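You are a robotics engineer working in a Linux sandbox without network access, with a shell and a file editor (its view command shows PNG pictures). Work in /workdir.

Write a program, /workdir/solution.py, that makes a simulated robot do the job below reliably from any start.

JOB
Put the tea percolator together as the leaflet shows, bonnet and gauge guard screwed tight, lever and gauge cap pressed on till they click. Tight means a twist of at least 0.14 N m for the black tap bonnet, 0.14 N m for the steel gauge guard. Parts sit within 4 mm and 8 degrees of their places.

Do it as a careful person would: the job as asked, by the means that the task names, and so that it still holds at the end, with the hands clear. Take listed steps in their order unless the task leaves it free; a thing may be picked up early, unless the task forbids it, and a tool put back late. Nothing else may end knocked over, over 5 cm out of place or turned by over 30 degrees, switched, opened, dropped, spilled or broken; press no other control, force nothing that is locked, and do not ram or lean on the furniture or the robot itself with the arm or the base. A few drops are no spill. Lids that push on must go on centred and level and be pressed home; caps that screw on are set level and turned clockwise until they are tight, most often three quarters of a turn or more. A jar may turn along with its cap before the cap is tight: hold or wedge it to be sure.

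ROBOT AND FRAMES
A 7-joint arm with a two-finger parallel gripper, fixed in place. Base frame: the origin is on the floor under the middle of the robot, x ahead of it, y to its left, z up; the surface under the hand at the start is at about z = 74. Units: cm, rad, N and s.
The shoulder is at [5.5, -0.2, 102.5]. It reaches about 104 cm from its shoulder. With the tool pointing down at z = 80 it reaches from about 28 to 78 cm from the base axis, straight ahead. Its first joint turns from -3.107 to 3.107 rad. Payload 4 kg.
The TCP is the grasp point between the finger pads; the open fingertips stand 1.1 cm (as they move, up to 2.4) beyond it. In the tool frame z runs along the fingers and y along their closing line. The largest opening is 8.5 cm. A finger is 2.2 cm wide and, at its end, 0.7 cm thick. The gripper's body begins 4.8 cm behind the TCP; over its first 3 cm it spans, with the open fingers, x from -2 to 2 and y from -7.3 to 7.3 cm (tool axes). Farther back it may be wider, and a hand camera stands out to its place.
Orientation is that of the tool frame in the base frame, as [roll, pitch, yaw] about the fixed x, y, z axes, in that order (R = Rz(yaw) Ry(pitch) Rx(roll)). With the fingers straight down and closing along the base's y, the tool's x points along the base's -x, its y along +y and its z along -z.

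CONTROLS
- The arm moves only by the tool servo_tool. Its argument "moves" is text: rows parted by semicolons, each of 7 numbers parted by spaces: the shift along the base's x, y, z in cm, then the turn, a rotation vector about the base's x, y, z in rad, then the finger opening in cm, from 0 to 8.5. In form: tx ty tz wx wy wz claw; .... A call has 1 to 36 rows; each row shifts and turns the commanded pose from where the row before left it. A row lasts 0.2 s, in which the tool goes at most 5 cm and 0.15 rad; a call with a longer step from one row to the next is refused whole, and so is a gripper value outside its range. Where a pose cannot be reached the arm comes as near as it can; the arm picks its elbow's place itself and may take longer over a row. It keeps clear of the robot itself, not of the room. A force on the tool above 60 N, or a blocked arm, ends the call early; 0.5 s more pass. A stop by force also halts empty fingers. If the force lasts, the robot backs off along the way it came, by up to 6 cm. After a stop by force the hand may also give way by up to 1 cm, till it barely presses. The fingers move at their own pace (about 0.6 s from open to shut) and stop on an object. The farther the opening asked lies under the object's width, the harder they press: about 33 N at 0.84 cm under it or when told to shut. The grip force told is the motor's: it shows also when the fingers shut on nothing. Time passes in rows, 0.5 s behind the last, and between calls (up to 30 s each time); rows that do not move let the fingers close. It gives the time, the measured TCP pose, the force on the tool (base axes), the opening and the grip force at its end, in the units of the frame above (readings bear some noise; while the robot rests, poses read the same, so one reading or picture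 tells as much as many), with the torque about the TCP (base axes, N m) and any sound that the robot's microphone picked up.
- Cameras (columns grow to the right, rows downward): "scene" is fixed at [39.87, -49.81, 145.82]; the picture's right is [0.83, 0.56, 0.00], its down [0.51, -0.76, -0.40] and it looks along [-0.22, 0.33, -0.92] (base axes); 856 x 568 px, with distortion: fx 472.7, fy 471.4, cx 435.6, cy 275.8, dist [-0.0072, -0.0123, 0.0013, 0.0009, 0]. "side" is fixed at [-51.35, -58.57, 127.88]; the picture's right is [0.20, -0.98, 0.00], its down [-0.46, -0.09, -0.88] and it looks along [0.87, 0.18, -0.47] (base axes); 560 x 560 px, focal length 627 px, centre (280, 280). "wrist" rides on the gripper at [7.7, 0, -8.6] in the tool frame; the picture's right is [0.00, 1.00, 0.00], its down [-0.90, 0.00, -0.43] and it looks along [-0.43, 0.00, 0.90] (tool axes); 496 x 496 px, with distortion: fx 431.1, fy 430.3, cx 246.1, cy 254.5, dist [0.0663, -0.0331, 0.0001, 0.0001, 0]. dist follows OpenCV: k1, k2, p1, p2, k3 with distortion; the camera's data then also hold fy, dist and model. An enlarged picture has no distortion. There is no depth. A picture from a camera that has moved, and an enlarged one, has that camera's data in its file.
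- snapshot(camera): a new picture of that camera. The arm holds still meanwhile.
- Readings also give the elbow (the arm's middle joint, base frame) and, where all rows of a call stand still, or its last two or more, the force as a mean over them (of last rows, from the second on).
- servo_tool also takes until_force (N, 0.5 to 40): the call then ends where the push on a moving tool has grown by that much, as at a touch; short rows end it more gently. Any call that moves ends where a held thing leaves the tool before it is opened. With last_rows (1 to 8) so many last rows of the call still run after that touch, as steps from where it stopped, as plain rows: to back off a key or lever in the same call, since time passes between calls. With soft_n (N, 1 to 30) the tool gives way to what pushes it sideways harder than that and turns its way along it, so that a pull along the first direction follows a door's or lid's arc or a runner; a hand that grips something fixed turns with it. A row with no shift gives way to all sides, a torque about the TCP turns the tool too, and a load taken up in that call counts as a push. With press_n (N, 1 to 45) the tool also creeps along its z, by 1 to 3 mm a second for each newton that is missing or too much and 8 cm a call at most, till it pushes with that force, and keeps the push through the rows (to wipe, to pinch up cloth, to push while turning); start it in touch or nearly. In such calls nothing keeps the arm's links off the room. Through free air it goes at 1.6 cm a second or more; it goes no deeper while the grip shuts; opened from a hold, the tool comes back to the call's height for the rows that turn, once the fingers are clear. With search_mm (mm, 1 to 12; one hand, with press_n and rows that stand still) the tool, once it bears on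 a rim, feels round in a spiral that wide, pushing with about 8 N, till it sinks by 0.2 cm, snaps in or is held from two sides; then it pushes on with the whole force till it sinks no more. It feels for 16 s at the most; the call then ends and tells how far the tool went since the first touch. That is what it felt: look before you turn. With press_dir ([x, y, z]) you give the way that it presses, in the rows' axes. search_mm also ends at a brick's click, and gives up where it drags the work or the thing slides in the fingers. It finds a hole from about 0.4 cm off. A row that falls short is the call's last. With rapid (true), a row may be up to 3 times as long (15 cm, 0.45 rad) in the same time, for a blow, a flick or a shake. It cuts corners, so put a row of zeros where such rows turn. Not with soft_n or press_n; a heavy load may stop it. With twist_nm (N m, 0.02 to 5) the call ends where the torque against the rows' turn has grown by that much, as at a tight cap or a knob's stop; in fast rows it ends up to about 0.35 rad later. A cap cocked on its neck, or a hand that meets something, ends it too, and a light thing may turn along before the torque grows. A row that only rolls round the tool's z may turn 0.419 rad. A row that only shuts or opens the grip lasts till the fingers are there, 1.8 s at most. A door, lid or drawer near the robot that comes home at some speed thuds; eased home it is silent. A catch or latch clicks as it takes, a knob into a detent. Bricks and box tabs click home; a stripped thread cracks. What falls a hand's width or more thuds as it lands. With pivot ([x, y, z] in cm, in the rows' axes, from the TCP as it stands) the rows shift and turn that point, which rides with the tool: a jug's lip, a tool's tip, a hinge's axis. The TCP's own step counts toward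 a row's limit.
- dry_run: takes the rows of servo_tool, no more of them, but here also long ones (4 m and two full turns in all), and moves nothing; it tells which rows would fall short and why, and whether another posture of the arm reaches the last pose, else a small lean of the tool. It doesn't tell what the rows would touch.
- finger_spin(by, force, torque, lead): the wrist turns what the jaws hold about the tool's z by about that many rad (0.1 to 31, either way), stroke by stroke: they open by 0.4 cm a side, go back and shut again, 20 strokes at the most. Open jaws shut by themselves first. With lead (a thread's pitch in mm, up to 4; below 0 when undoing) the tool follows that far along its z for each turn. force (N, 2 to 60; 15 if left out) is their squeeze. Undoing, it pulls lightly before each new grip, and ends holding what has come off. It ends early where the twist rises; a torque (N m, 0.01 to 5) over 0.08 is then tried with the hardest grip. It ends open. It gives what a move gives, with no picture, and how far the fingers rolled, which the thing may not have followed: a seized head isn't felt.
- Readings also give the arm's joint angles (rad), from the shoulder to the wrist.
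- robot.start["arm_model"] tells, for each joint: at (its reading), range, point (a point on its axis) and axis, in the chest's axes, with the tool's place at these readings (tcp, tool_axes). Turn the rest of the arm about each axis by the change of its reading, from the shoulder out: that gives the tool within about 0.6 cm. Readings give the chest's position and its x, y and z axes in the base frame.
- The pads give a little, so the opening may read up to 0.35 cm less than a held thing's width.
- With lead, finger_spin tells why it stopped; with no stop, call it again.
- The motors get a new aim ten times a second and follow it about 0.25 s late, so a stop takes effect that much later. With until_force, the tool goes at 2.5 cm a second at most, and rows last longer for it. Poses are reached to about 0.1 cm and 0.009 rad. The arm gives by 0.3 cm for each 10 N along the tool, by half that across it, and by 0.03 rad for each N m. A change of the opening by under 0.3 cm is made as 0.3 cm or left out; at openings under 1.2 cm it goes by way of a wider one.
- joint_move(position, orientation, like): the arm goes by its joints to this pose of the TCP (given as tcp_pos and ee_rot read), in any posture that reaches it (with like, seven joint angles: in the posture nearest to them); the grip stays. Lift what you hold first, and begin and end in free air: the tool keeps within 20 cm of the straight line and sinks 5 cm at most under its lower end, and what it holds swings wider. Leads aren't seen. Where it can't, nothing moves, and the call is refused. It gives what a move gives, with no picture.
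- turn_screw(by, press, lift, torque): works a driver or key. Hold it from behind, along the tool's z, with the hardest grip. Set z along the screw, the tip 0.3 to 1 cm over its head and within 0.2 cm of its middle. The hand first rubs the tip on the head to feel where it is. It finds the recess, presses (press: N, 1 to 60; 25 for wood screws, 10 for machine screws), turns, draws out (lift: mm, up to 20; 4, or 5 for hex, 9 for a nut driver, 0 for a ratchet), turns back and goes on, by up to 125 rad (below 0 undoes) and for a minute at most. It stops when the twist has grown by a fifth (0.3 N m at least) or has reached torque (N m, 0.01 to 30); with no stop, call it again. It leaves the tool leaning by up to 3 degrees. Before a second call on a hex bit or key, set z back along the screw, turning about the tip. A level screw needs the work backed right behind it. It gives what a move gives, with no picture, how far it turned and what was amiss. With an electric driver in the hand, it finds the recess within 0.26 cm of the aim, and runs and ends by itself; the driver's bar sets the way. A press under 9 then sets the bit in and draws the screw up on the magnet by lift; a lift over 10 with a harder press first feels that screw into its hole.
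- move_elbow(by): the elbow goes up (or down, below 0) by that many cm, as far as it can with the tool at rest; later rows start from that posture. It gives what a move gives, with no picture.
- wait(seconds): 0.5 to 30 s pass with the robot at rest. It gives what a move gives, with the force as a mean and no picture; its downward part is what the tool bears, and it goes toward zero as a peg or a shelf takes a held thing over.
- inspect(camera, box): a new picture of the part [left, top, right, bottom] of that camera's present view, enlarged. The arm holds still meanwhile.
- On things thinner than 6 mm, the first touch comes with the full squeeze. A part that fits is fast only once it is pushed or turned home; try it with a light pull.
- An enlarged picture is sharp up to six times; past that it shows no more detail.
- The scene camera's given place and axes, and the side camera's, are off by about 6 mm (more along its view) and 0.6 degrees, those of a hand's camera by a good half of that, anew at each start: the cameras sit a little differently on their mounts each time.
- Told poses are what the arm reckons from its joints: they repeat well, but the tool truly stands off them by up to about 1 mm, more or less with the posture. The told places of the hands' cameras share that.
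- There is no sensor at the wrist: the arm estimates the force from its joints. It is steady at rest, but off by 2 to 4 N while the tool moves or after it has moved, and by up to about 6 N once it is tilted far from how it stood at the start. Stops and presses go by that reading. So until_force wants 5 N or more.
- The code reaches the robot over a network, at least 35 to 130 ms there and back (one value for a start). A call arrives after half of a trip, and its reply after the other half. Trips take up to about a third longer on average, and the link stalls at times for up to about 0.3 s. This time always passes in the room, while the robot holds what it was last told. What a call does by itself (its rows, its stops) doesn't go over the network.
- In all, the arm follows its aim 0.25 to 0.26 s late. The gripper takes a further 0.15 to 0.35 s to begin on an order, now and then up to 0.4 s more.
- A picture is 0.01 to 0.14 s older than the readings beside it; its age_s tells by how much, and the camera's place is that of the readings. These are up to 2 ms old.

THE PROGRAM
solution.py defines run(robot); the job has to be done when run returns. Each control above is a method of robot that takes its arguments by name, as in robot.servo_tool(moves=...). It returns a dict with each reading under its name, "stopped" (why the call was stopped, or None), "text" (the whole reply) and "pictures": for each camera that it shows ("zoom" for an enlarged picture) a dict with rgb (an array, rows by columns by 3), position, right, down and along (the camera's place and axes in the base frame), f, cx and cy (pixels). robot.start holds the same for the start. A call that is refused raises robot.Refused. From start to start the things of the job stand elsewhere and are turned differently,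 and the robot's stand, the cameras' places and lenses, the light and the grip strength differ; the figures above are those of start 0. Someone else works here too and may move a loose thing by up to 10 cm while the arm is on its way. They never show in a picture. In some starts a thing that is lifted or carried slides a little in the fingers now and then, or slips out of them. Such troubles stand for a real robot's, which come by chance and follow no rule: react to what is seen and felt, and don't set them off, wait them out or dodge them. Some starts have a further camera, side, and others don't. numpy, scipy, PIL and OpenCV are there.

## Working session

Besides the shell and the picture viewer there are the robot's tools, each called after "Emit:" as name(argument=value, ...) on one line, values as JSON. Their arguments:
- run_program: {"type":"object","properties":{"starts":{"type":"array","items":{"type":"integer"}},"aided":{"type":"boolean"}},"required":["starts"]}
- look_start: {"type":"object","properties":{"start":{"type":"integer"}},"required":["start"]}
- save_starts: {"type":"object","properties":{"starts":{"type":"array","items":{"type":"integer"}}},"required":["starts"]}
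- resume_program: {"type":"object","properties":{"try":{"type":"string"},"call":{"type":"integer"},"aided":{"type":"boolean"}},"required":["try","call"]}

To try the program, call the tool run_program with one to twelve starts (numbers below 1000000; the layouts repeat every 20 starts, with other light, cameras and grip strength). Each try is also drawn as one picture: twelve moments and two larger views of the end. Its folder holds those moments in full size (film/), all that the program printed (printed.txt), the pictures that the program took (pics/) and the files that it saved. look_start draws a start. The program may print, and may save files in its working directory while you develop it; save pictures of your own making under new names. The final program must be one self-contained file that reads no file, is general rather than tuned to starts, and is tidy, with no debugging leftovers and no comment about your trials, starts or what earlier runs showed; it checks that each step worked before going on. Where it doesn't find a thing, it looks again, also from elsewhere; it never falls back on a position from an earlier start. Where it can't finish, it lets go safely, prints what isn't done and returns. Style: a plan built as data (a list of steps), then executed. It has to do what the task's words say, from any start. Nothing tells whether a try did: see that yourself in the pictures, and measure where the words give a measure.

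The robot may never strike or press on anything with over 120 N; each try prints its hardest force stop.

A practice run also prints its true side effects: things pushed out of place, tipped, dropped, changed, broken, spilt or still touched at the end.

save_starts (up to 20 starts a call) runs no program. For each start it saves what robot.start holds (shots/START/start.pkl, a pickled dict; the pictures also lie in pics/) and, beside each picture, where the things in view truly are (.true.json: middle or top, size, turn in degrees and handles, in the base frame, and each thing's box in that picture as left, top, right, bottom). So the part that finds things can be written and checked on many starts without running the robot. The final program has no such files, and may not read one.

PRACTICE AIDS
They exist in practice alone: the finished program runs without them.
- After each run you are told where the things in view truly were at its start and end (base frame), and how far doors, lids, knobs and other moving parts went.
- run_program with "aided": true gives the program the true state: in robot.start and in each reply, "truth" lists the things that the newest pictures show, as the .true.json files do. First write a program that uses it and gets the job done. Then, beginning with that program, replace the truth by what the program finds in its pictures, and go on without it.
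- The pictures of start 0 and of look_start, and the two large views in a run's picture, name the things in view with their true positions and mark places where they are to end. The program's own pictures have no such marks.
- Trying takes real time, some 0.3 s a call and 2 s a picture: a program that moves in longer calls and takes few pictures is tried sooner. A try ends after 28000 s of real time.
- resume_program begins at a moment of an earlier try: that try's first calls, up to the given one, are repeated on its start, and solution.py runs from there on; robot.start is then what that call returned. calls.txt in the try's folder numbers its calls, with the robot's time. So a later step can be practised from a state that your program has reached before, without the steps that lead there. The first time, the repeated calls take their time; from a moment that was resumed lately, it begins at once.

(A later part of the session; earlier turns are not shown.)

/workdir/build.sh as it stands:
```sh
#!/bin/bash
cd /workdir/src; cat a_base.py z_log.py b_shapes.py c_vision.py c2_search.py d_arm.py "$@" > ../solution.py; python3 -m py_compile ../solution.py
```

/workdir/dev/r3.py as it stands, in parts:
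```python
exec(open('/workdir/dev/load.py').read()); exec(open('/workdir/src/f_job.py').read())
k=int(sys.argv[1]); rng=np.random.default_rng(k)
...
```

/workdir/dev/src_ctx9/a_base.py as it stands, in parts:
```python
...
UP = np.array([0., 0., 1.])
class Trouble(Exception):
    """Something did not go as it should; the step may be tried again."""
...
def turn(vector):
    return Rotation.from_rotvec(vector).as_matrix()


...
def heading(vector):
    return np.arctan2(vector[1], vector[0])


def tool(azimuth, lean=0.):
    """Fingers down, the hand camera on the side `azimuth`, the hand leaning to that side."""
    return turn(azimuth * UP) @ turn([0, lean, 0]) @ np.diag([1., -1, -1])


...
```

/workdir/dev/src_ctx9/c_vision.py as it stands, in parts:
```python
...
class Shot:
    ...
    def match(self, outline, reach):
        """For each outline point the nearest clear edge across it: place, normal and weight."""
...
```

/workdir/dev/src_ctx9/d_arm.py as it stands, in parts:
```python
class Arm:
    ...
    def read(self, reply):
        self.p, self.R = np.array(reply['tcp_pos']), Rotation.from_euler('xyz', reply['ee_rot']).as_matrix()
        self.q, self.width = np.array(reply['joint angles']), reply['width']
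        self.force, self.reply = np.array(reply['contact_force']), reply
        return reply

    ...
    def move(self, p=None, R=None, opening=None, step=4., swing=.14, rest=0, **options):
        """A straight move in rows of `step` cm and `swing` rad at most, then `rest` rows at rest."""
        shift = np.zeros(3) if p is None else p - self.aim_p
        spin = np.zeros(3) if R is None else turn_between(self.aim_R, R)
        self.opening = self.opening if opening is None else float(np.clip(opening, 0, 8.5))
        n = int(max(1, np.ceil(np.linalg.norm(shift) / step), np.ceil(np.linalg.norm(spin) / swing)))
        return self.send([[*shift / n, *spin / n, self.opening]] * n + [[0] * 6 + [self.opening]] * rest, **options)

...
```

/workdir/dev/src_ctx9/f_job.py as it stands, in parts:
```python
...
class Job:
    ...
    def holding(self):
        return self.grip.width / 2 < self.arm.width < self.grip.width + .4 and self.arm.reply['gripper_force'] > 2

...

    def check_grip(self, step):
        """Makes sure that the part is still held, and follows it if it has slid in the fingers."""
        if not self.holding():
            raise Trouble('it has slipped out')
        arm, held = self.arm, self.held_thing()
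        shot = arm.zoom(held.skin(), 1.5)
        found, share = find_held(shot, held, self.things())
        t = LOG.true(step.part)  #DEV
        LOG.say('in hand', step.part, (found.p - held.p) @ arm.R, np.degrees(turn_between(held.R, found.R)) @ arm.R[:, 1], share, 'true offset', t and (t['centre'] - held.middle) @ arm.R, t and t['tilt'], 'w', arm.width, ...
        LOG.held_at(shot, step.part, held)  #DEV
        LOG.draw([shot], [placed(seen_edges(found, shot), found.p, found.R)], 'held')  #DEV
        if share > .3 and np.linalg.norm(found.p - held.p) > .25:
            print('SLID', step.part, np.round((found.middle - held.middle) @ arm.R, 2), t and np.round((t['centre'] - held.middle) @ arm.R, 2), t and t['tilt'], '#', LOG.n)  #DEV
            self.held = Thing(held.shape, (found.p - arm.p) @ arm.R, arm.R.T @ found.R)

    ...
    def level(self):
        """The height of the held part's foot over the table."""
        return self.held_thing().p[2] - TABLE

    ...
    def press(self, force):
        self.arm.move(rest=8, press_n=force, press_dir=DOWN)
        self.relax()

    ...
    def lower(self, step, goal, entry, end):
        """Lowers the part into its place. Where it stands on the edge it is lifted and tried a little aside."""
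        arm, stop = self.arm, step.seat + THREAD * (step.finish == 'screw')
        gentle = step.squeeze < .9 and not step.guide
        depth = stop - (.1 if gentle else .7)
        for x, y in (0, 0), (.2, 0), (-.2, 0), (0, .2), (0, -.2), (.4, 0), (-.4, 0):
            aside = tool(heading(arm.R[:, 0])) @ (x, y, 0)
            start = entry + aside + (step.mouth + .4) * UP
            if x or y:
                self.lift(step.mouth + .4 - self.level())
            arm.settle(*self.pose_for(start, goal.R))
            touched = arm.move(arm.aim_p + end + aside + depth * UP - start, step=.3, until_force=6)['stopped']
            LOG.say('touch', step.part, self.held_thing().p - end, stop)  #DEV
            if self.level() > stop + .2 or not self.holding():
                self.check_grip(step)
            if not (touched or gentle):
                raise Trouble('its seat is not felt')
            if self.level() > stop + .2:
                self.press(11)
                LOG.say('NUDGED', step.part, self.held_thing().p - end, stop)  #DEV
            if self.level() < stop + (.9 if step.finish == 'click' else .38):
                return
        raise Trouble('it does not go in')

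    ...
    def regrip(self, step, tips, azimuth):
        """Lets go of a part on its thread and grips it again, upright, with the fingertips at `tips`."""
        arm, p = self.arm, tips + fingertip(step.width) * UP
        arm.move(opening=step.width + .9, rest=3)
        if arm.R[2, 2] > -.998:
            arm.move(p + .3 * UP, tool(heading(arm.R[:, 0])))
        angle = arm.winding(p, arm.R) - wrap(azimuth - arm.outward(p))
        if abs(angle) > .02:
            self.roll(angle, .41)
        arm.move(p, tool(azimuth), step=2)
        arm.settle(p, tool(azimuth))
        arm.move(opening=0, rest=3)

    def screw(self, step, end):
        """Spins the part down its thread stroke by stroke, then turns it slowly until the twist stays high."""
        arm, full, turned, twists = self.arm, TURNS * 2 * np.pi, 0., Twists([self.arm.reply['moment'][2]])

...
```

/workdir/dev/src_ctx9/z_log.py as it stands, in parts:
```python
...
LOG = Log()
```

View /workdir/runs/051_start238/film.png

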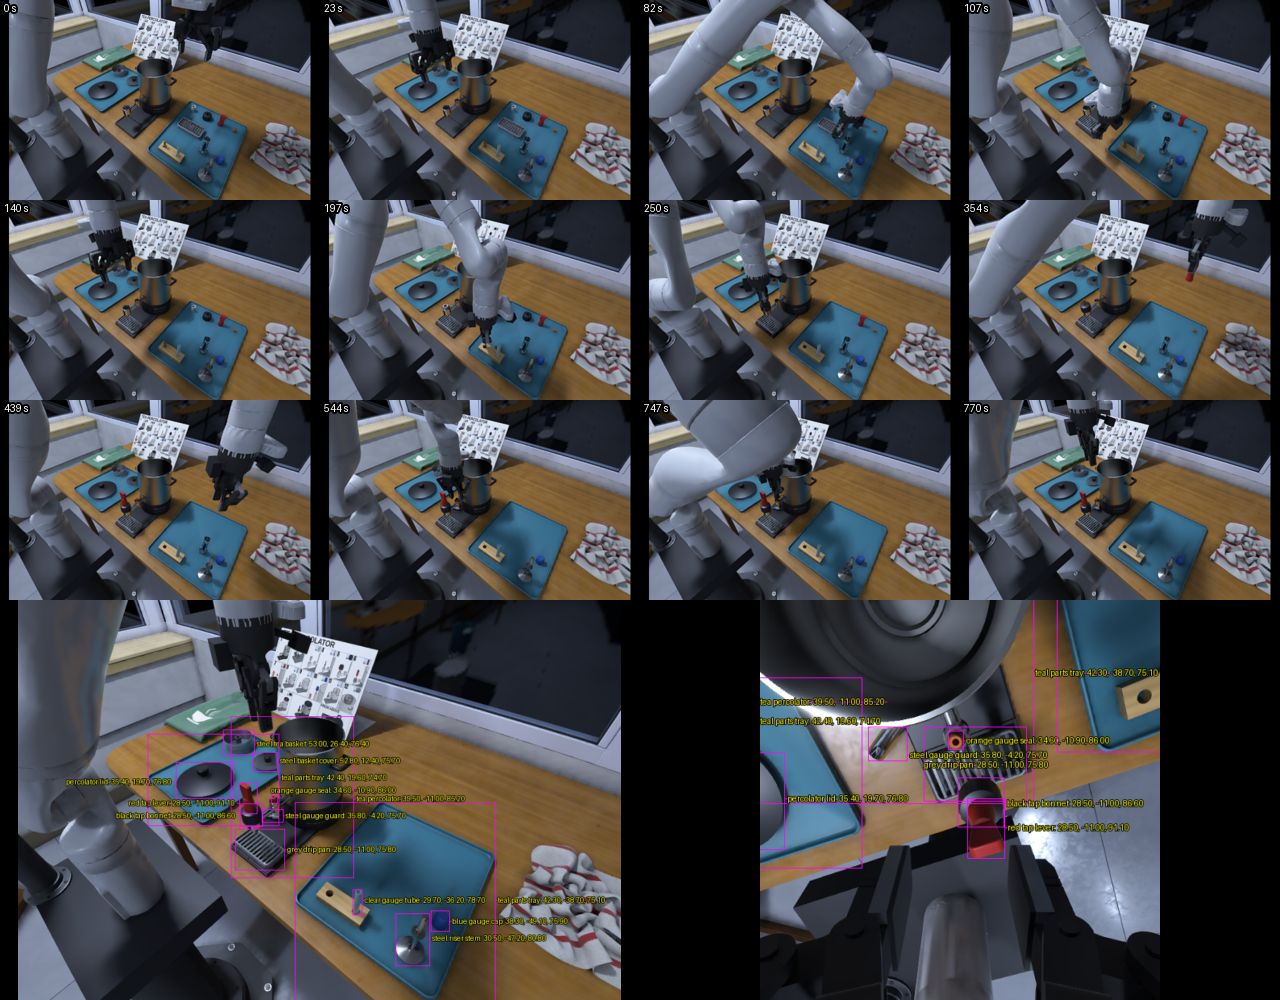

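```bash
cd /workdir; for d in runs/03[7-9]_* runs/04[0-5]_* runs/05*; do [ -f $d/log.txt ] || continue; awk -v d=$(basename $d) '/^touch (bonnet|guard)|^NUDGED (bonnet|guard)/{gsub(/[\[\]]/," "); s=s" "substr($1,1,1) substr($2,1,1)":"$3","$4","$5} /^hard/{gsub(/[\[\],]/," "); h=$NF; n++} END{if(s)print d,s,"hard",h,n}' $d/log.txt; done | awk '{print}' | sed -E 's/([0-9]\.[0-9][0-9])[0-9]/\1/g' | cut -c1-150
```

```text
038_start80  tb:0.09,0.07,11.84 tg:-0.00,0.00,11.40 hard 15.4 1
038_start81  tb:-0.02,0.07,11.82 tg:-0.03,-0.11,11.36 hard 15.35 1
038_start82  tb:-0.01,0.03,11.78 tg:0.02,0.07,11.38 hard 15.42 1
038_start83  tb:-0.02,0.02,11.83 tg:0.08,0.03,11.40 hard 15.27 1
038_start84  tb:-0.02,-0.01,11.78 tg:-0.03,-0.06,11.78 Ng:-0.01,-0.00,11.56 hard 15.3 5
038_start85  tb:-0.03,0.06,11.83 tg:0.03,0.01,11.83 Ng:-1.66,-0.00,11.97 tg:0.24,0.08,12.84 Ng:1.35,0.03,12.89 tg:-0.23,-0.06,11.81 Ng:-0.18,-0.05,11.
038_start86  tb:-0.02,-0.01,11.86 tg:-0.01,0.04,11.41 hard 15.42 1
038_start87  tb:-0.08,-0.07,11.79 tg:0.02,0.06,11.41 hard 15.38 1
038_start88  tb:0.00,0.02,11.81 tg:-0.06,-0.01,11.35 hard 15.37 1
038_start92  tb:0.02,0.05,11.83 tg:-0.02,0.00,11.38 hard 15.24 1
039_start101  tb:-0.01,0.06,11.81 tg:-0.07,0.02,11.40 hard 15.35 1
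039_start103  tb:-0.02,0.00,11.79 tg:0.03,-0.03,11.42 hard 15.24 1
039_start106  tb:-0.02,-0.00,11.73 tg:0.18,0.03,11.74 Ng:-0.08,-0.00,11.33 hard 15.31 1
039_start109  tb:0.00,0.00,11.80 tg:-0.06,-0.00,11.41 hard 15.27 1
039_start110  tb:-0.05,-0.01,11.79 tg:-0.03,0.14,11.38 hard 15.23 1
039_start111  tb:0.00,0.07,11.81 hard  
039_start113  tb:-0.00,0.02,11.84 tg:-0.00,0.02,11.38 hard 15.31 1
040_start103  tb:0.00,-0.00,12.08 Nb:0.01,-0.00,12.07 tg:-0.06,0.06,11.37 hard 15. 2
040_start124  tb:-0.03,0.00,11.83 tg:-0.05,0.05,11.39 hard 15.37 1
040_start127  tb:-0.02,0.01,11.82 tg:-0.04,0.01,11.4 hard 15.35 1
040_start129  tb:-0.,0.05,11.85 tg:-0.00,0.05,11.41 hard 15.34 1
040_start134  tb:-0.01,0.04,11.82 tg:-0.06,0.02,11.38 hard 15.42 1
040_start135  tb:0.00,0.06,11.78 tg:0.02,0.04,11.39 hard 14.96 1
040_start136  tb:-0.06,-0.05,11.81 tg:-0.05,0.01,11.39 hard 15.36 1
040_start137  tb:-0.03,0.01,11.73 tg:-0.10,0.00,11.38 hard 15.4 1
040_start85  tb:-0.05,0.06,11.81 tg:0.05,-0.05,11.39 hard 15.35 1
040_start86  tb:-0.04,0.03,11.87 tg:-0.09,0.04,11.38 hard 15.36 1
044_start208  tb:-0.02,0.03,11.82 tg:0.04,-0.03,11.36 hard 15.32 1
045_start124  tb:-0.08,0.02,11.79 tg:-0.01,0.00,11.37 hard 15.25 1
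045_start129  tb:-0.00,-0.00,11.81 tg:0.04,0.01,11.43 hard 15.29 1
045_start135  tb:-0.05,0.00,11.81 tg:0.02,0.04,11.37 hard 15.3 1
045_start205  tb:-0.08,-0.01,11.81 tg:0.18,-0.03,11.76 Ng:0.04,-0.05,11.38 hard 15.46 1
045_start208  tb:0.02,0.08,11.79 tg:-0.02,-0.04,11.39 hard 15.34 1
045_start210  tb:0.01,0.02,12.01 Nb:0.01,0.03,12.01 tg:0.04,-0.00,11.34 hard 15.21 1
045_start211  tb:0.01,0.03,11.82 tg:0.03,0.07,11.40 hard 15.37 1
045_start212  tb:-0.02,-0.03,11.80 tg:0.01,-0.01,11.44 hard 15.36 1
045_start213  tb:-0.04,0.03,11.80 tg:-0.00,0.02,11.42 hard 15.39 1
045_start214  tb:0.01,0.03,11.83 tg:-0.03,0.,11.38 hard 15.39 1
050_start220  tb:-0.01,0.02,11.85 tg:-0.00,0.05,11.68 hard 15.3 1
050_start221  tb:-0.04,0.01,11.75 tg:0.00,-0.05,11.36 hard 15.41 1
050_start222  tb:-0.03,-0.00,11.81 tg:0.03,0.00,11.42 hard 15.36 1
050_start223  tb:0.11,-0.11,12.15 Nb:0.09,0.02,11.85 tg:0.00,0.13,11.38 hard 15.24 1
050_start224  tb:0.01,-0.00,11.72 tg:-0.04,0.03,11.41 hard 15.41 1
050_start225  tb:0.01,-0.01,11.76 tg:-0.00,-0.00,11.39 hard 15.36 1
050_start226  tb:-0.02,-0.02,11.81 tg:0.00,-0.00,11.39 hard 15.34 1
050_start227  tb:-0.01,0.03,11.80 tg:0.00,0.00,11.39 hard 15.42 1
050_start228  tb:-0.00,0.03,11.83 tg:0.04,0.07,11.27 hard 15.32 1
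050_start229  tb:0.01,0.00,11.79 tg:0.06,0.01,11.39 hard 15.32 1
051_start230  tb:-0.08,0.04,11.82 tg:0.01,0.02,11.38 hard 14.99 1
051_start231  tb:-0.02,0.02,11.79 tg:-0.02,0.04,11.37 hard 15.42 1
051_start232  tb:-0.03,-0.02,11.77 tg:-0.03,-0.02,11.40 hard 15.4 1
051_start233  tb:-0.01,0.00,11.80 tg:-0.03,0.01,11.35 hard 15.47 1
051_start234  tb:-0.05,0.02,11.82 tg:0.02,-0.02,11.43 hard 15.42 1
051_start235  tb:0.00,0.01,11.82 tg:-0.00,-0.01,11.66 hard 15.11 1
051_start236  tb:-0.05,-0.03,11.81 tg:-0.05,-0.02,11.40 hard 15.36 1
051_start237  tb:-0.01,-0.00,11.78 tg:-0.07,-0.03,11.30 hard 15.35 1
051_start238  tb:-0.00,0.02,11.80 tg:-0.12,-0.00,11.87 Ng:0.02,-0.01,11.74 hard 15.11 14
051_start239  tb:-0.03,-0.00,11.97 tg:0.00,0.00,11.41 hard 15.26 2
```

```bash
cd /workdir; sed -E 's/^ +(#[0-9]+) ([a-z]+) ([0-9]+) (\{[^}]*\})? *(\[[^]]*\]).* F (\[[^]]*\]) M (\[[^]]*\]) w ([-0-9.]+) ([-0-9.]+) q (\[[^]]*\]) t ([0-9.]+)(.*)/\1 \3 \5 F\6 M\7 w\8 \9/' /tmp/l.txt | sed -n '49,112p' | cut -c1-130; tail -12 /tmp/l.txt | cut -c1-250
```

```text
#301 4 [ 34.61 -10.93  95.62] F[0.4, 1.0, -0.4] M[-0.02, 0.0, 0.04] w0.0 23.1
#302 19 [ 34.63 -10.96  95.35] F[-0.1, 0.5, 0.3] M[0.03, -0.08, -0.13] w0.0 22.9
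stroke 5.4 -0.09 1.719 0.17 22.9
#303 4 [ 34.61 -10.97  95.35] F[-0.6, 0.3, 0.4] M[0.06, -0.12, -0.11] w3.0 0.1
#304 14 [ 34.69 -11.02  95.38] F[0.9, 0.7, -1.3] M[-0.1, 0.09, -0.05] w3.0 0.0
#305 1 [ 34.49 -11.    95.26] F[1.3, 0.1, -0.3] M[0.03, 0.15, 0.01] w3.0 0.1
#306 2 [ 34.64 -10.98  95.34] F[0.9, 0.4, 0.0] M[0.0, 0.07, -0.06] w3.0 0.0
#307 4 [ 34.63 -10.97  95.39] F[0.5, 0.4, 0.0] M[-0.08, 0.02, -0.13] w0.0 21.9
#308 19 [ 34.62 -10.99  95.24] F[-0.4, 0.5, -0.8] M[-0.01, -0.06, -0.1] w0.0 22.4
stroke 5.401 -0.09 2.579 0.06 22.4
#309 4 [ 34.63 -11.    95.25] F[0.3, 0.1, -0.9] M[0.02, 0.01, -0.13] w3.0 0.1
#310 14 [ 34.64 -10.95  95.22] F[-0.4, -0.2, -0.2] M[0.09, -0.18, 0.01] w3.0 0.2
#311 1 [ 34.49 -10.96  95.08] F[0.2, -0.2, 0.3] M[0.04, -0.09, 0.03] w3.0 0.1
#312 2 [ 34.67 -10.97  95.19] F[0.2, -0.2, -0.5] M[0.13, 0.02, -0.01] w3.0 0.1
#313 4 [ 34.67 -10.97  95.2 ] F[0.3, 0.1, -0.4] M[0.07, 0.03, 0.01] w0.0 22.3
#314 6 [ 34.69 -11.    95.16] F[1.0, 0.2, 0.1] M[0.08, 0.1, -0.1] w0.0 22.9
stroke 1.754 -0.09 2.858 -0.02 22.9
#315 6 [ 34.68 -11.01  95.15] F[0.8, -0.2, 0.1] M[0.11, 0.15, -0.11] w0.0 22.9
stroke 0.297 -0.02 2.905 -0.03 22.9
#316 6 [ 34.68 -11.02  95.14] F[0.3, -0.9, -0.3] M[0.2, 0.01, -0.14] w0.0 21.8
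stroke 0.3 -0.05 2.953 -0.04 21.8
#317 6 [ 34.7  -11.04  95.13] F[-1.0, 0.0, 0.2] M[0.06, -0.19, -0.09] w0.0 22.7
stroke 0.296 0.0 3.0 -0.05 22.7
#318 6 [ 34.67 -11.02  95.14] F[-0.7, -0.1, 0.1] M[0.08, 0.0, -0.04] w0.0 22.6
stroke 0.3 0.05 3.048 -0.04 22.6
#319 6 [ 34.65 -11.03  95.15] F[-0.3, -1.2, 0.3] M[0.32, -0.04, -0.04] w0.0 22.6
stroke 0.303 0.05 3.096 -0.03 22.6
#320 6 [ 34.61 -11.07  95.14] F[0.3, 0.8, 0.0] M[-0.07, 0.02, -0.1] w0.0 22.2
stroke 0.296 -0.01 3.143 -0.04 22.2
#321 6 [ 34.62 -11.08  95.14] F[-0.2, -0.6, 0.1] M[0.22, -0.06, -0.09] w0.0 22.4
stroke 0.3 0.0 3.191 -0.04 22.4
#322 4 [ 34.62 -11.08  95.14] F[-0.1, -0.4, 0.0] M[0.2, -0.07, -0.1] w3.0 0.0
#323 5 [ 34.65 -11.06  95.24] F[0.6, -0.4, 0.0] M[0.18, 0.06, -0.05] w3.0 0.0
#324 1 [ 34.55 -10.99  94.95] F[0.4, -0.7, 0.2] M[0.21, 0.14, -0.11] w3.0 0.1
#325 2 [ 34.55 -11.    95.18] F[-0.5, -0.6, 0.0] M[0.17, 0.06, -0.06] w3.0 0.0
#326 4 [ 34.56 -10.99  95.18] F[-0.3, -0.6, -0.2] M[0.15, 0.07, -0.09] w0.0 23.0
#327 4 [ 34.56 -10.99  95.18] F[-0.4, -0.4, -0.1] M[0.11, 0.06, -0.08] w3.0 0.1
#328 4 [ 34.5  -10.97  89.16] F[-0.4, 1.2, 0.2] M[-0.11, -0.03, -0.04] w3.0 0.1
#329 2 [ 34.66 -11.01  89.4 ] F[-0.1, 1.3, -0.4] M[-0.19, -0.03, -0.06] w3.0 0.0
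#330 4 [ 34.66 -11.01  89.4 ] F[-0.1, 1.4, -0.1] M[-0.21, -0.05, -0.04] w0.0 22.6
#331 9 [ 34.66 -11.01  89.12] F[-3.8, 2.8, 27.8] M[-0.27, 0.18, -0.09] w0.0 17.9
#332 4 [ 34.69 -10.96  89.12] F[-2.6, 1.6, 25.3] M[-0.05, 0.11, -0.02] w0.0 18.1
#333 4 [ 34.74 -10.93  89.13] F[-4.4, 1.7, 28.1] M[-0.03, 0.02, -0.01] w0.0 17.8
#334 4 [ 34.77 -10.95  89.13] F[-1.7, 2.0, 26.2] M[0.11, 0.07, 0.11] w0.0 18.0
#335 4 [ 34.79 -10.98  89.13] F[-3.5, -0.4, 26.1] M[0.18, 0.02, 0.02] w0.0 18.1
hard [0.07, 0.08, 0.2, 0.11] [ 0.171  0.019 15.13 ]
#336 1 [ 34.76 -11.01  89.17] F[1.4, -0.2, 7.3] M[0.11, 0.04, -0.07] w0.0 18.1
#337 4 [ 34.76 -11.01  89.18] F[0.6, -0.2, 1.0] M[0.13, 0.12, -0.03] w3.0 0.0
#338 2 [ 34.67 -11.03  88.99] F[0.1, 2.0, -0.4] M[-0.3, -0.04, 0.05] w3.0 0.0
#339 1 [ 34.47 -11.02  89.2 ] F[1.2, 0.4, 0.8] M[-0.02, 0.21, -0.03] w3.0 0.0
#340 2 [ 34.65 -11.    89.33] F[0.3, 0.0, 0.4] M[0.07, 0.12, -0.08] w3.0 0.1
#341 4 [ 34.65 -11.    89.33] F[0.1, 0.1, 0.4] M[0.03, 0.1, -0.07] w0.0 22.4
#342 9 [ 34.66 -11.04  89.12] F[-2.4, -2.2, 25.6] M[0.08, 0.3, -0.04] w0.0 18.4
#343 4 [ 34.68 -11.01  89.12] F[-2.2, 1.8, 27.3] M[-0.16, 0.31, -0.01] w0.0 18.2
#344 4 [ 34.73 -11.    89.12] F[-1.8, 0.2, 24.8] M[-0.03, 0.12, 0.01] w0.0 18.3
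#345 4 [ 34.77 -11.01  89.12] F[-2.9, -2.0, 27.6] M[0.32, 0.01, -0.03] w0.0 17.7
#346 4 [ 34.79 -11.03  89.12] F[-1.8, -0.7, 27.5] M[0.27, -0.01, 0.0] w0.0 17.7
hard [0.08, 0.1, 0.06, 0.09] [ 0.171 -0.031 15.12 ]
#347 1 [ 34.73 -11.    89.14] F[1.3, -1.1, 5.9] M[0.24, -0.04, -0.1] w0.0 18.1
#348 4 [ 34.71 -11.01  89.16] F[-0.1, -0.7, -0.2] M[0.28, 0.0, -0.15] w3.0 0.1
#349 2 [ 34.6  -10.97  88.98] F[0.8, 0.3, 0.7] M[0.06, 0.09, -0.05] w3.0 0.0
#350 1 [ 34.43 -10.98  89.19] F[1.2, 0.2, 0.7] M[0.07, 0.13, -0.04] w3.0 0.1
#351 2 [ 34.61 -10.99  89.39] F[-0.2, 0.4, 0.3] M[0.06, 0.06, -0.09] w3.0 0.0
#352 4 [ 34.6  -10.99  89.39] F[-0.3, 0.1, 0.5] M[0.09, 0.04, -0.08] w0.0 22.9
   #476 servo 4  [ 34.6  -11.06  89.41] err [-0.12 -0.11 -0.23] [-0.001  0.002 -0.004] F [0.1, 1.3, -0.5] M [-0.16, -0.02, -0.13] w 0.0 22.4 q [-1.25  1.16 -1.86  2.15  1.08  1.57 -0.51] t 754.9 | None ['mean force: [0.16, 1.19, -0.52]']
   #477 servo 9 {'press_n': 26} [ 34.62 -11.06  89.12] err [-0.1  -0.11 -0.52] [-0.006 -0.003 -0.005] F [-3.8, -2.2, 24.9] M [-0.06, -0.13, -0.08] w 0.0 18.0 q [-1.25  1.16 -1.85  2.15  1.09  1.56 -0.52] t 757.3 | None ['mean force: [-3.53, -1.76, 22
   #478 servo 4 {'twist_nm': 0.4, 'press_n': 26} [ 34.63 -11.02  89.12] err [0.01 0.04 0.  ] [0.007 0.002 0.005] F [-4.9, -0.5, 28.6] M [0.08, 0.0, 0.09] w 0.0 18.0 q [-1.26  1.12 -1.81  2.15  1.07  1.52 -0.68] t 758.7
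   #479 servo 4 {'twist_nm': 0.4, 'press_n': 26} [ 34.68 -10.99  89.11] err [ 0.05  0.03 -0.01] [-0.008  0.004 -0.003] F [-1.4, -1.6, 23.4] M [0.23, 0.01, 0.05] w 0.0 17.8 q [-1.27  1.07 -1.77  2.15  1.05  1.46 -0.85] t 760.1
   #480 servo 4 {'twist_nm': 0.4, 'press_n': 26} [ 34.68 -10.99  89.11] err [0. 0. 0.] [ 0.007 -0.009  0.005] F [-2.8, -2.3, 28.3] M [0.0, -0.02, 0.1] w 0.0 18.5 q [-1.29  1.03 -1.74  2.15  1.03  1.41 -1.01] t 761.5
   #481 servo 4 {'twist_nm': 0.4, 'press_n': 26} [ 34.71 -10.99  89.11] err [0.03 0.   0.  ] [ 0.005  0.005 -0.004] F [-2.1, -0.6, 26.4] M [-0.06, -0.04, 0.02] w 0.0 18.4 q [-1.3   0.99 -1.7   2.15  1.01  1.36 -1.17] t 762.8
hard [0.18, 0.14, 0.19, 0.11] [ 0.091  0.009 15.11 ]
   #482 servo 1  [ 34.69 -11.    89.14] err [-0.02 -0.01  0.03] [-0.001 -0.004  0.   ] F [1.4, 0.3, 9.5] M [-0.19, -0.03, -0.11] w 0.0 18.1 q [-1.31  0.98 -1.7   2.15  1.01  1.35 -1.17] t 763.6
   #483 servo 4  [ 34.7  -11.    89.15] err [-0.01 -0.01  0.04] [-0.004  0.002  0.   ] F [1.7, 0.5, 9.2] M [-0.16, -0.03, -0.06] w 0.0 18.0 q [-1.3   0.98 -1.69  2.14  1.    1.35 -1.17] t 764.9 | None ['mean force: [1.49, 0.44, 9.37]']
   #484 servo 4  [ 34.7  -11.    89.19] err [-0.01 -0.01  0.08] [-0.002  0.002  0.   ] F [0.2, 1.1, 1.1] M [-0.12, 0.01, -0.11] w 3.67 0.0 q [-1.3   0.98 -1.7   2.14  1.    1.35 -1.17] t 767.3 | None ['mean force: [0.25, 1.0, 1.58]']
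   #485 servo 2  [ 34.55 -11.05  92.98] err [-0.15 -0.05 -0.21] [-0.004  0.001  0.   ] F [-0.9, 0.5, -1.2] M [-0.01, -0.29, -0.18] w 3.67 0.1 q [-1.34  0.94 -1.78  2.08  0.92  1.43 -1.12] t 768.3
   #486 servo 4  [ 34.44 -11.07 106.14] err [-0.11 -0.02 -0.26] [0. 0. 0.] F [0.6, 2.1, 0.9] M [-0.26, -0.03, -0.12] w 3.67 0.0 q [-1.41  0.79 -1.99  1.78  0.71  1.7  -0.96] t 769.7
```

```bash
cd /workdir; python3 - <<'E'
import cv2,numpy as np
a=[cv2.imread(f'runs/051_start238/{n}.jpg') for n in ('z263','z267','o282_held','o285_held')]
cv2.imwrite('pics/m.png',np.hstack([cv2.resize(i,(420,420)) for i in a if i is not None]))
E
```

```text
(no output)
```

View /workdir/pics/m.png

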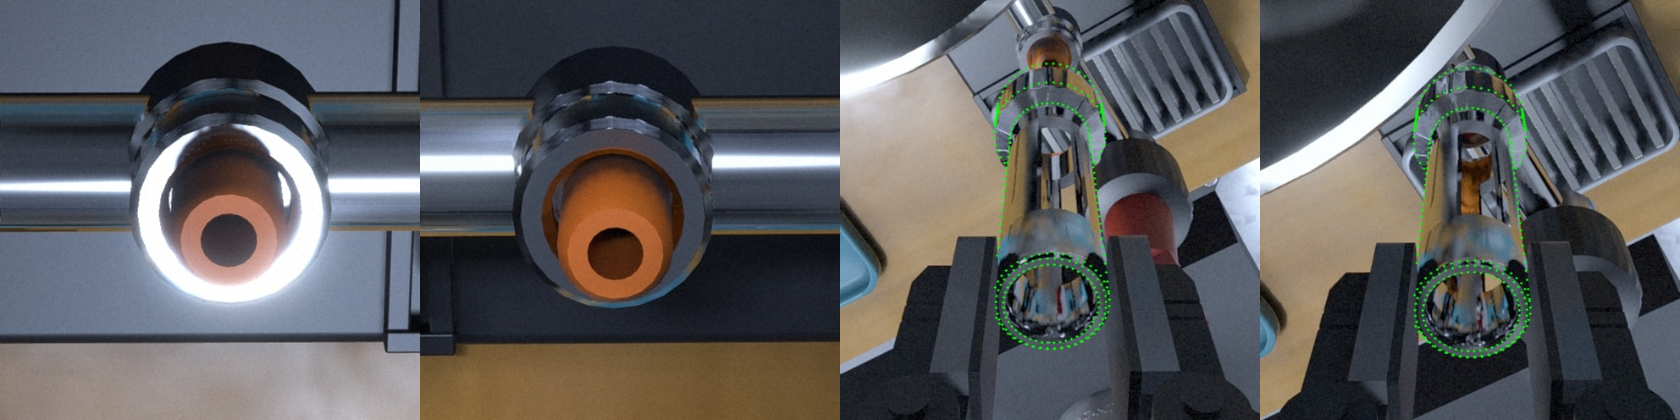

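```bash
cd /workdir; cat > /tmp/lv.py <<'E'
import glob,re,os,numpy as np,collections
np.set_printoptions(suppress=True,precision=2,linewidth=200)
T=collections.defaultdict(list); H=collections.defaultdict(list); N=collections.defaultdict(list)
for d in sorted(glob.glob('/workdir/runs/0*')):
    r=int(os.path.basename(d)[:3])
    if r<37 or r in (46,47,48,49) or not os.path.exists(d+'/log.txt'): continue
    for l in open(d+'/log.txt'):
        m=re.match(r'(touch|NUDGED) (.*) \[(.*)\] (\S+)',l)
        if m: (T if m[1]=='touch' else N)[m[2]].append(float(m[3].split()[2])-float(m[4]))
        m=re.match(r'in hand (.*?) \[(.*?)\] (\S+) (\S+) true offset \[(.*?)\]',l)
        if m and float(m[4])>.3: H[m[1]].append((float(m[2].split()[2]),float(m[5].split()[2])))
for k in T:
    a=np.sort(T[k]); h=np.array(H[k]); e=h[:,0]-h[:,1]
    print(k.ljust(9),'touch med %.2f'%np.median(a),'top',a[-6:],'| nudged',np.sort(N[k]))
    print('          in-hand n',len(h),'err mean %.2f sd %.2f'%(e.mean(),e.std()),'ext',np.sort(e)[[0,1,-2,-1]],'| est when still: sd %.2f'%h[abs(h[:,1])<.12,0].std(),np.sort(h[abs(h[:,1])<.12,0])[[0,1,-2,-1]], '| true .12-.3:',np.sum((h[:,1]>.12)&(h[:,1]<.3)))
E
python3 /tmp/lv.py
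```

```text
drip pan  touch med -0.00 top [0.7  0.71 1.05 1.06 1.07 1.09] | nudged [0.35 0.48 0.49 0.57 0.73 0.86 1.02 1.08 1.11]
          in-hand n 75 err mean 0.03 sd 0.15 ext [-0.35 -0.34  0.2   1.04] | est when still: sd 0.06 [-0.3  -0.04  0.13  0.15] | true .12-.3: 4
valve cup touch med 0.00 top [0.03 0.03 0.03 0.03 0.04 0.04] | nudged []
          in-hand n 56 err mean 0.01 sd 0.05 ext [-0.08 -0.08  0.1   0.1 ] | est when still: sd 0.04 [-0.14 -0.07  0.1   0.11] | true .12-.3: 0
plunger   touch med -0.05 top [-0.    0.    0.    0.    0.05  0.14] | nudged []
          in-hand n 58 err mean 0.06 sd 0.06 ext [-0.16 -0.06  0.14  0.2 ] | est when still: sd 0.05 [-0.12 -0.07  0.17  0.21] | true .12-.3: 0
bonnet    touch med 0.01 top [0.07 0.08 0.17 0.22 0.29 0.35] | nudged [0.05 0.22 0.28]
          in-hand n 62 err mean 0.05 sd 0.05 ext [-0.07 -0.04  0.13  0.16] | est when still: sd 0.07 [-0.13 -0.12  0.13  0.18] | true .12-.3: 2
lever     touch med 0.15 top [2.89 2.89 2.9  2.9  2.9  2.9 ] | nudged [0.21 0.29 0.37 0.43 0.43 0.43 0.44 0.44 0.44 0.45 0.45 0.45 0.45 0.45 0.45 0.45 0.45 0.45 0.46 0.46 0.46 0.46 0.46 0.47 0.47 0.47 0.48 0.48 0.49 0.49 0.49 0.5  0.51 2.71 2.74 2.76 2.76 2.77 2.82]
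          in-hand n 107 err mean -0.13 sd 0.22 ext [-0.42 -0.42  0.22  0.23] | est when still: sd 0.14 [-0.31 -0.31  0.25  0.26] | true .12-.3: 12
seal      touch med -0.04 top [0.21 0.21 0.28 0.31 0.32 0.39] | nudged [-0.29 -0.21 -0.14 -0.08 -0.05  0.  ]
          in-hand n 61 err mean 0.08 sd 0.13 ext [-0.09 -0.02  0.17  1.05] | est when still: sd 0.06 [-0.09 -0.09  0.13  0.16] | true .12-.3: 0
guard     touch med -0.00 top [0.38 0.39 0.41 0.44 0.47 1.45] | nudged [-0.06 -0.02  0.17  0.29  0.34  0.4   0.58  1.49]
          in-hand n 67 err mean 0.01 sd 0.05 ext [-0.12 -0.08  0.12  0.12] | est when still: sd 0.04 [-0.13 -0.09  0.09  0.12] | true .12-.3: 4
tube      touch med -0.00 top [0.1  0.14 0.17 0.19 0.31 6.99] | nudged [-0.03  6.8 ]
          in-hand n 57 err mean -0.01 sd 0.05 ext [-0.11 -0.09  0.08  0.09] | est when still: sd 0.04 [-0.08 -0.08  0.07  0.09] | true .12-.3: 3
cap       touch med 0.10 top [0.15 0.16 0.16 0.17 0.18 0.68] | nudged [-0.04]
          in-hand n 56 err mean -0.03 sd 0.04 ext [-0.09 -0.09  0.06  0.08] | est when still: sd 0.04 [-0.15 -0.11  0.03  0.03] | true .12-.3: 0
stem      touch med 0.00 top [0.03 0.03 0.04 0.04 0.04 0.06] | nudged []
          in-hand n 56 err mean -0.01 sd 0.09 ext [-0.43 -0.12  0.12  0.2 ] | est when still: sd 0.05 [-0.11 -0.1   0.08  0.17] | true .12-.3: 1
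basket    touch med -0.04 top [-0.02 -0.02 -0.01 -0.01 -0.01  0.02] | nudged []
          in-hand n 53 err mean 0.14 sd 0.05 ext [0.03 0.04 0.25 0.25] | est when still: sd 0.04 [0.05 0.06 0.24 0.25] | true .12-.3: 1
cover     touch med -0.00 top [0.04 0.06 0.06 0.06 0.07 0.23] | nudged [0.18]
          in-hand n 54 err mean 0.00 sd 0.05 ext [-0.11 -0.1   0.09  0.14] | est when still: sd 0.04 [-0.09 -0.07  0.08  0.14] | true .12-.3: 3
lid       touch med 0.02 top [0.07 0.07 0.08 0.1  0.15 0.21] | nudged [0.19]
          in-hand n 54 err mean -0.03 sd 0.05 ext [-0.15 -0.13  0.08  0.09] | est when still: sd 0.03 [-0.08 -0.06  0.08  0.08] | true .12-.3: 3
```

```bash
cd /workdir; for d in runs/03[7-9]_* runs/04[0-5]_* runs/05*; do [ -f $d/log.txt ] || continue; awk -v d=$(basename $d) '/^STEP/{if(n>1)print d,p,s; s="";n=0;p=$2} /^touch |^NUDGED /{if($1=="touch")n++; k=substr($1,1,1); sub(/^[^[]*\[/,""); sub(/\]/," "); s=s sprintf(" %s(%.2f,%.2f|%.2f)",k,$1,$2,$3-$4)} END{if(n>1)print d,p,s}' $d/log.txt; done | cut -c1-330
```

```text
037_start61   t(0.49,-1.93|0.51) N(0.53,-1.93|0.49) t(0.61,-0.95|0.51) N(0.61,-0.82|0.86) t(0.65,-0.57|0.71) N(0.68,-0.87|0.73) t(0.71,-0.26|1.06) N(0.69,-0.24|1.08) t(0.66,-0.17|1.09) N(0.61,-0.12|1.11) t(0.55,0.09|1.05) N(0.64,0.15|1.02) t(0.52,-0.05|1.07) N(0.48,0.02|0.57)
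037_start65   t(0.07,-0.01|0.49) N(0.06,-0.04|0.48) t(-0.06,0.16|0.02)
038_start85 guard  t(0.04,0.01|0.44) N(-1.67,-0.01|0.58) t(0.24,0.09|1.45) N(1.35,0.03|1.49) t(-0.24,-0.06|0.41) N(-0.19,-0.05|0.40) t(0.08,-0.20|0.38) N(-0.81,-0.21|0.29)
039_start110 tube  t(0.09,-0.00|6.99) N(0.03,0.00|6.80) t(0.04,-0.01|0.02)
040_start124 lever  t(0.10,0.10|0.46) N(0.11,0.10|0.45) t(-0.04,-0.08|0.46) N(-0.03,-0.09|0.45) t(0.12,0.08|2.84) N(0.09,0.10|0.45) t(0.01,0.12|0.47) N(-0.01,0.11|0.46) t(0.04,0.01|0.47) N(0.06,-0.00|0.46) t(-0.24,-0.34|2.89) N(-0.23,-0.34|2.77) t(0.19,0.23|0.47) N(0.21,0.22|0.45)
040_start124 lever  t(-0.05,-0.09|0.48) N(-0.02,-0.09|0.47) t(-0.13,-0.18|0.49) N(-0.11,-0.19|0.48) t(0.15,0.12|2.90) N(0.18,0.02|2.74) t(-0.10,0.01|0.47) N(-0.15,-0.10|0.46) t(0.13,-0.15|2.88) N(0.08,-0.16|0.49) t(-0.24,-0.31|2.90) N(-0.18,-0.22|0.47) t(0.31,0.17|2.90) N(0.33,0.26|2.82)
040_start124 lever  t(-0.06,-0.09|0.46) N(-0.06,-0.10|0.45) t(-0.12,-0.09|0.47) N(-0.09,-0.11|0.46) t(0.20,0.09|2.72) N(0.09,0.08|0.45) t(-0.17,0.16|2.85) N(-0.11,0.01|0.43) t(0.08,-0.12|0.46) N(0.09,-0.12|0.44) t(-0.19,-0.20|0.46) N(-0.18,-0.22|0.44) t(0.34,0.26|2.89) N(0.28,0.16|2.76)
040_start124 lever  t(0.01,-0.00|0.46) N(0.00,-0.02|0.46) t(-0.08,-0.07|0.49) N(-0.06,-0.08|0.48) t(0.05,0.04|0.50) N(0.05,0.03|0.49) t(-0.04,0.09|0.51) N(-0.03,0.12|0.50) t(0.02,0.00|0.50) N(0.04,-0.00|0.49) t(-0.20,-0.30|2.13) N(-0.14,-0.16|0.51) t(0.24,0.17|2.90) N(0.26,0.14|2.76)
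040_start124 lever  t(0.01,0.01|0.45) N(0.01,-0.02|0.43) t(-0.09,-0.08|0.48) N(-0.07,-0.08|0.47) t(0.00,0.01|0.45) N(0.01,0.00|0.44) t(-0.04,0.06|0.46) N(-0.04,0.07|0.45) t(-0.02,-0.02|0.45) N(-0.02,-0.03|0.45) t(-0.21,-0.18|0.81) N(-0.15,-0.16|0.45) t(0.31,0.23|2.86) N(0.28,0.13|2.71)
```

```bash
cd /workdir; python3 - <<'E'
s=open('src/f_job.py').read()
def rep(a,b):
    global s
    assert s.count(a)==1,a
    s=s.replace(a,b)
rep('''    def check_grip(self, step):
        """Makes sure that the part is still held, and follows it if it has slid in the fingers."""''','''    def check_grip(self, step, least=.25):
        """Makes sure that the part is still held, and follows it if it has slid in the fingers by at `least`."""''')
rep("np.linalg.norm(found.p - held.p) > .25:","np.linalg.norm(found.p - held.p) > least:")
rep("(0, 0), (.2, 0), (-.2, 0), (0, .2), (0, -.2), (.4, 0), (-.4, 0):","(0, 0), (.15, 0), (-.15, 0), (0, .15), (0, -.15), (.35, 0), (-.35, 0):")
rep('''            if self.level() > stop + .2 or not self.holding():
                self.check_grip(step)''','''            if self.level() > stop + .15 or not self.holding():
                self.check_grip(step, .1)''')
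rep('''            if self.level() > stop + .2:
                self.press(11)''','''            if self.level() > stop + .15:
                self.press(11)''')
rep("(.9 if step.finish == 'click' else .38)","(.9 if step.finish == 'click' else .22)")
rep('''        arm.move(opening=0, rest=3)

    def screw''','''        arm.move(opening=0, rest=3)
        if arm.width < step.width / 2:
            raise Trouble('it has fallen off its thread')

    def screw''')
open('src/f_job.py','w').write(s)
open('src/e_hang.py','w').write('''
_do, _lower = Job.do, Job.lower
Job.do = lambda self, step: _do(self, step) if step.part in ('valve cup', 'plunger', 'bonnet', 'seal', 'guard') else None
def lower(self, step, goal, entry, end):
    rng = np.random.default_rng(int(abs(self.robot.start['tcp_pos'][0]) * 100) + LOG.n)
    d = turn(rng.uniform(0, 7) * UP)[:, 0] * rng.uniform(.12, .24) * (step.finish == 'screw')
    if d.any(): print('OFFSET', step.part, np.round(d @ tool(heading(self.arm.R[:, 0])), 2))
    return _lower(self, step, goal, entry + d, end + d)
Job.lower = lower
''')
E
./build.sh f_job.py e_hang.py
```

```text
(no output)
```

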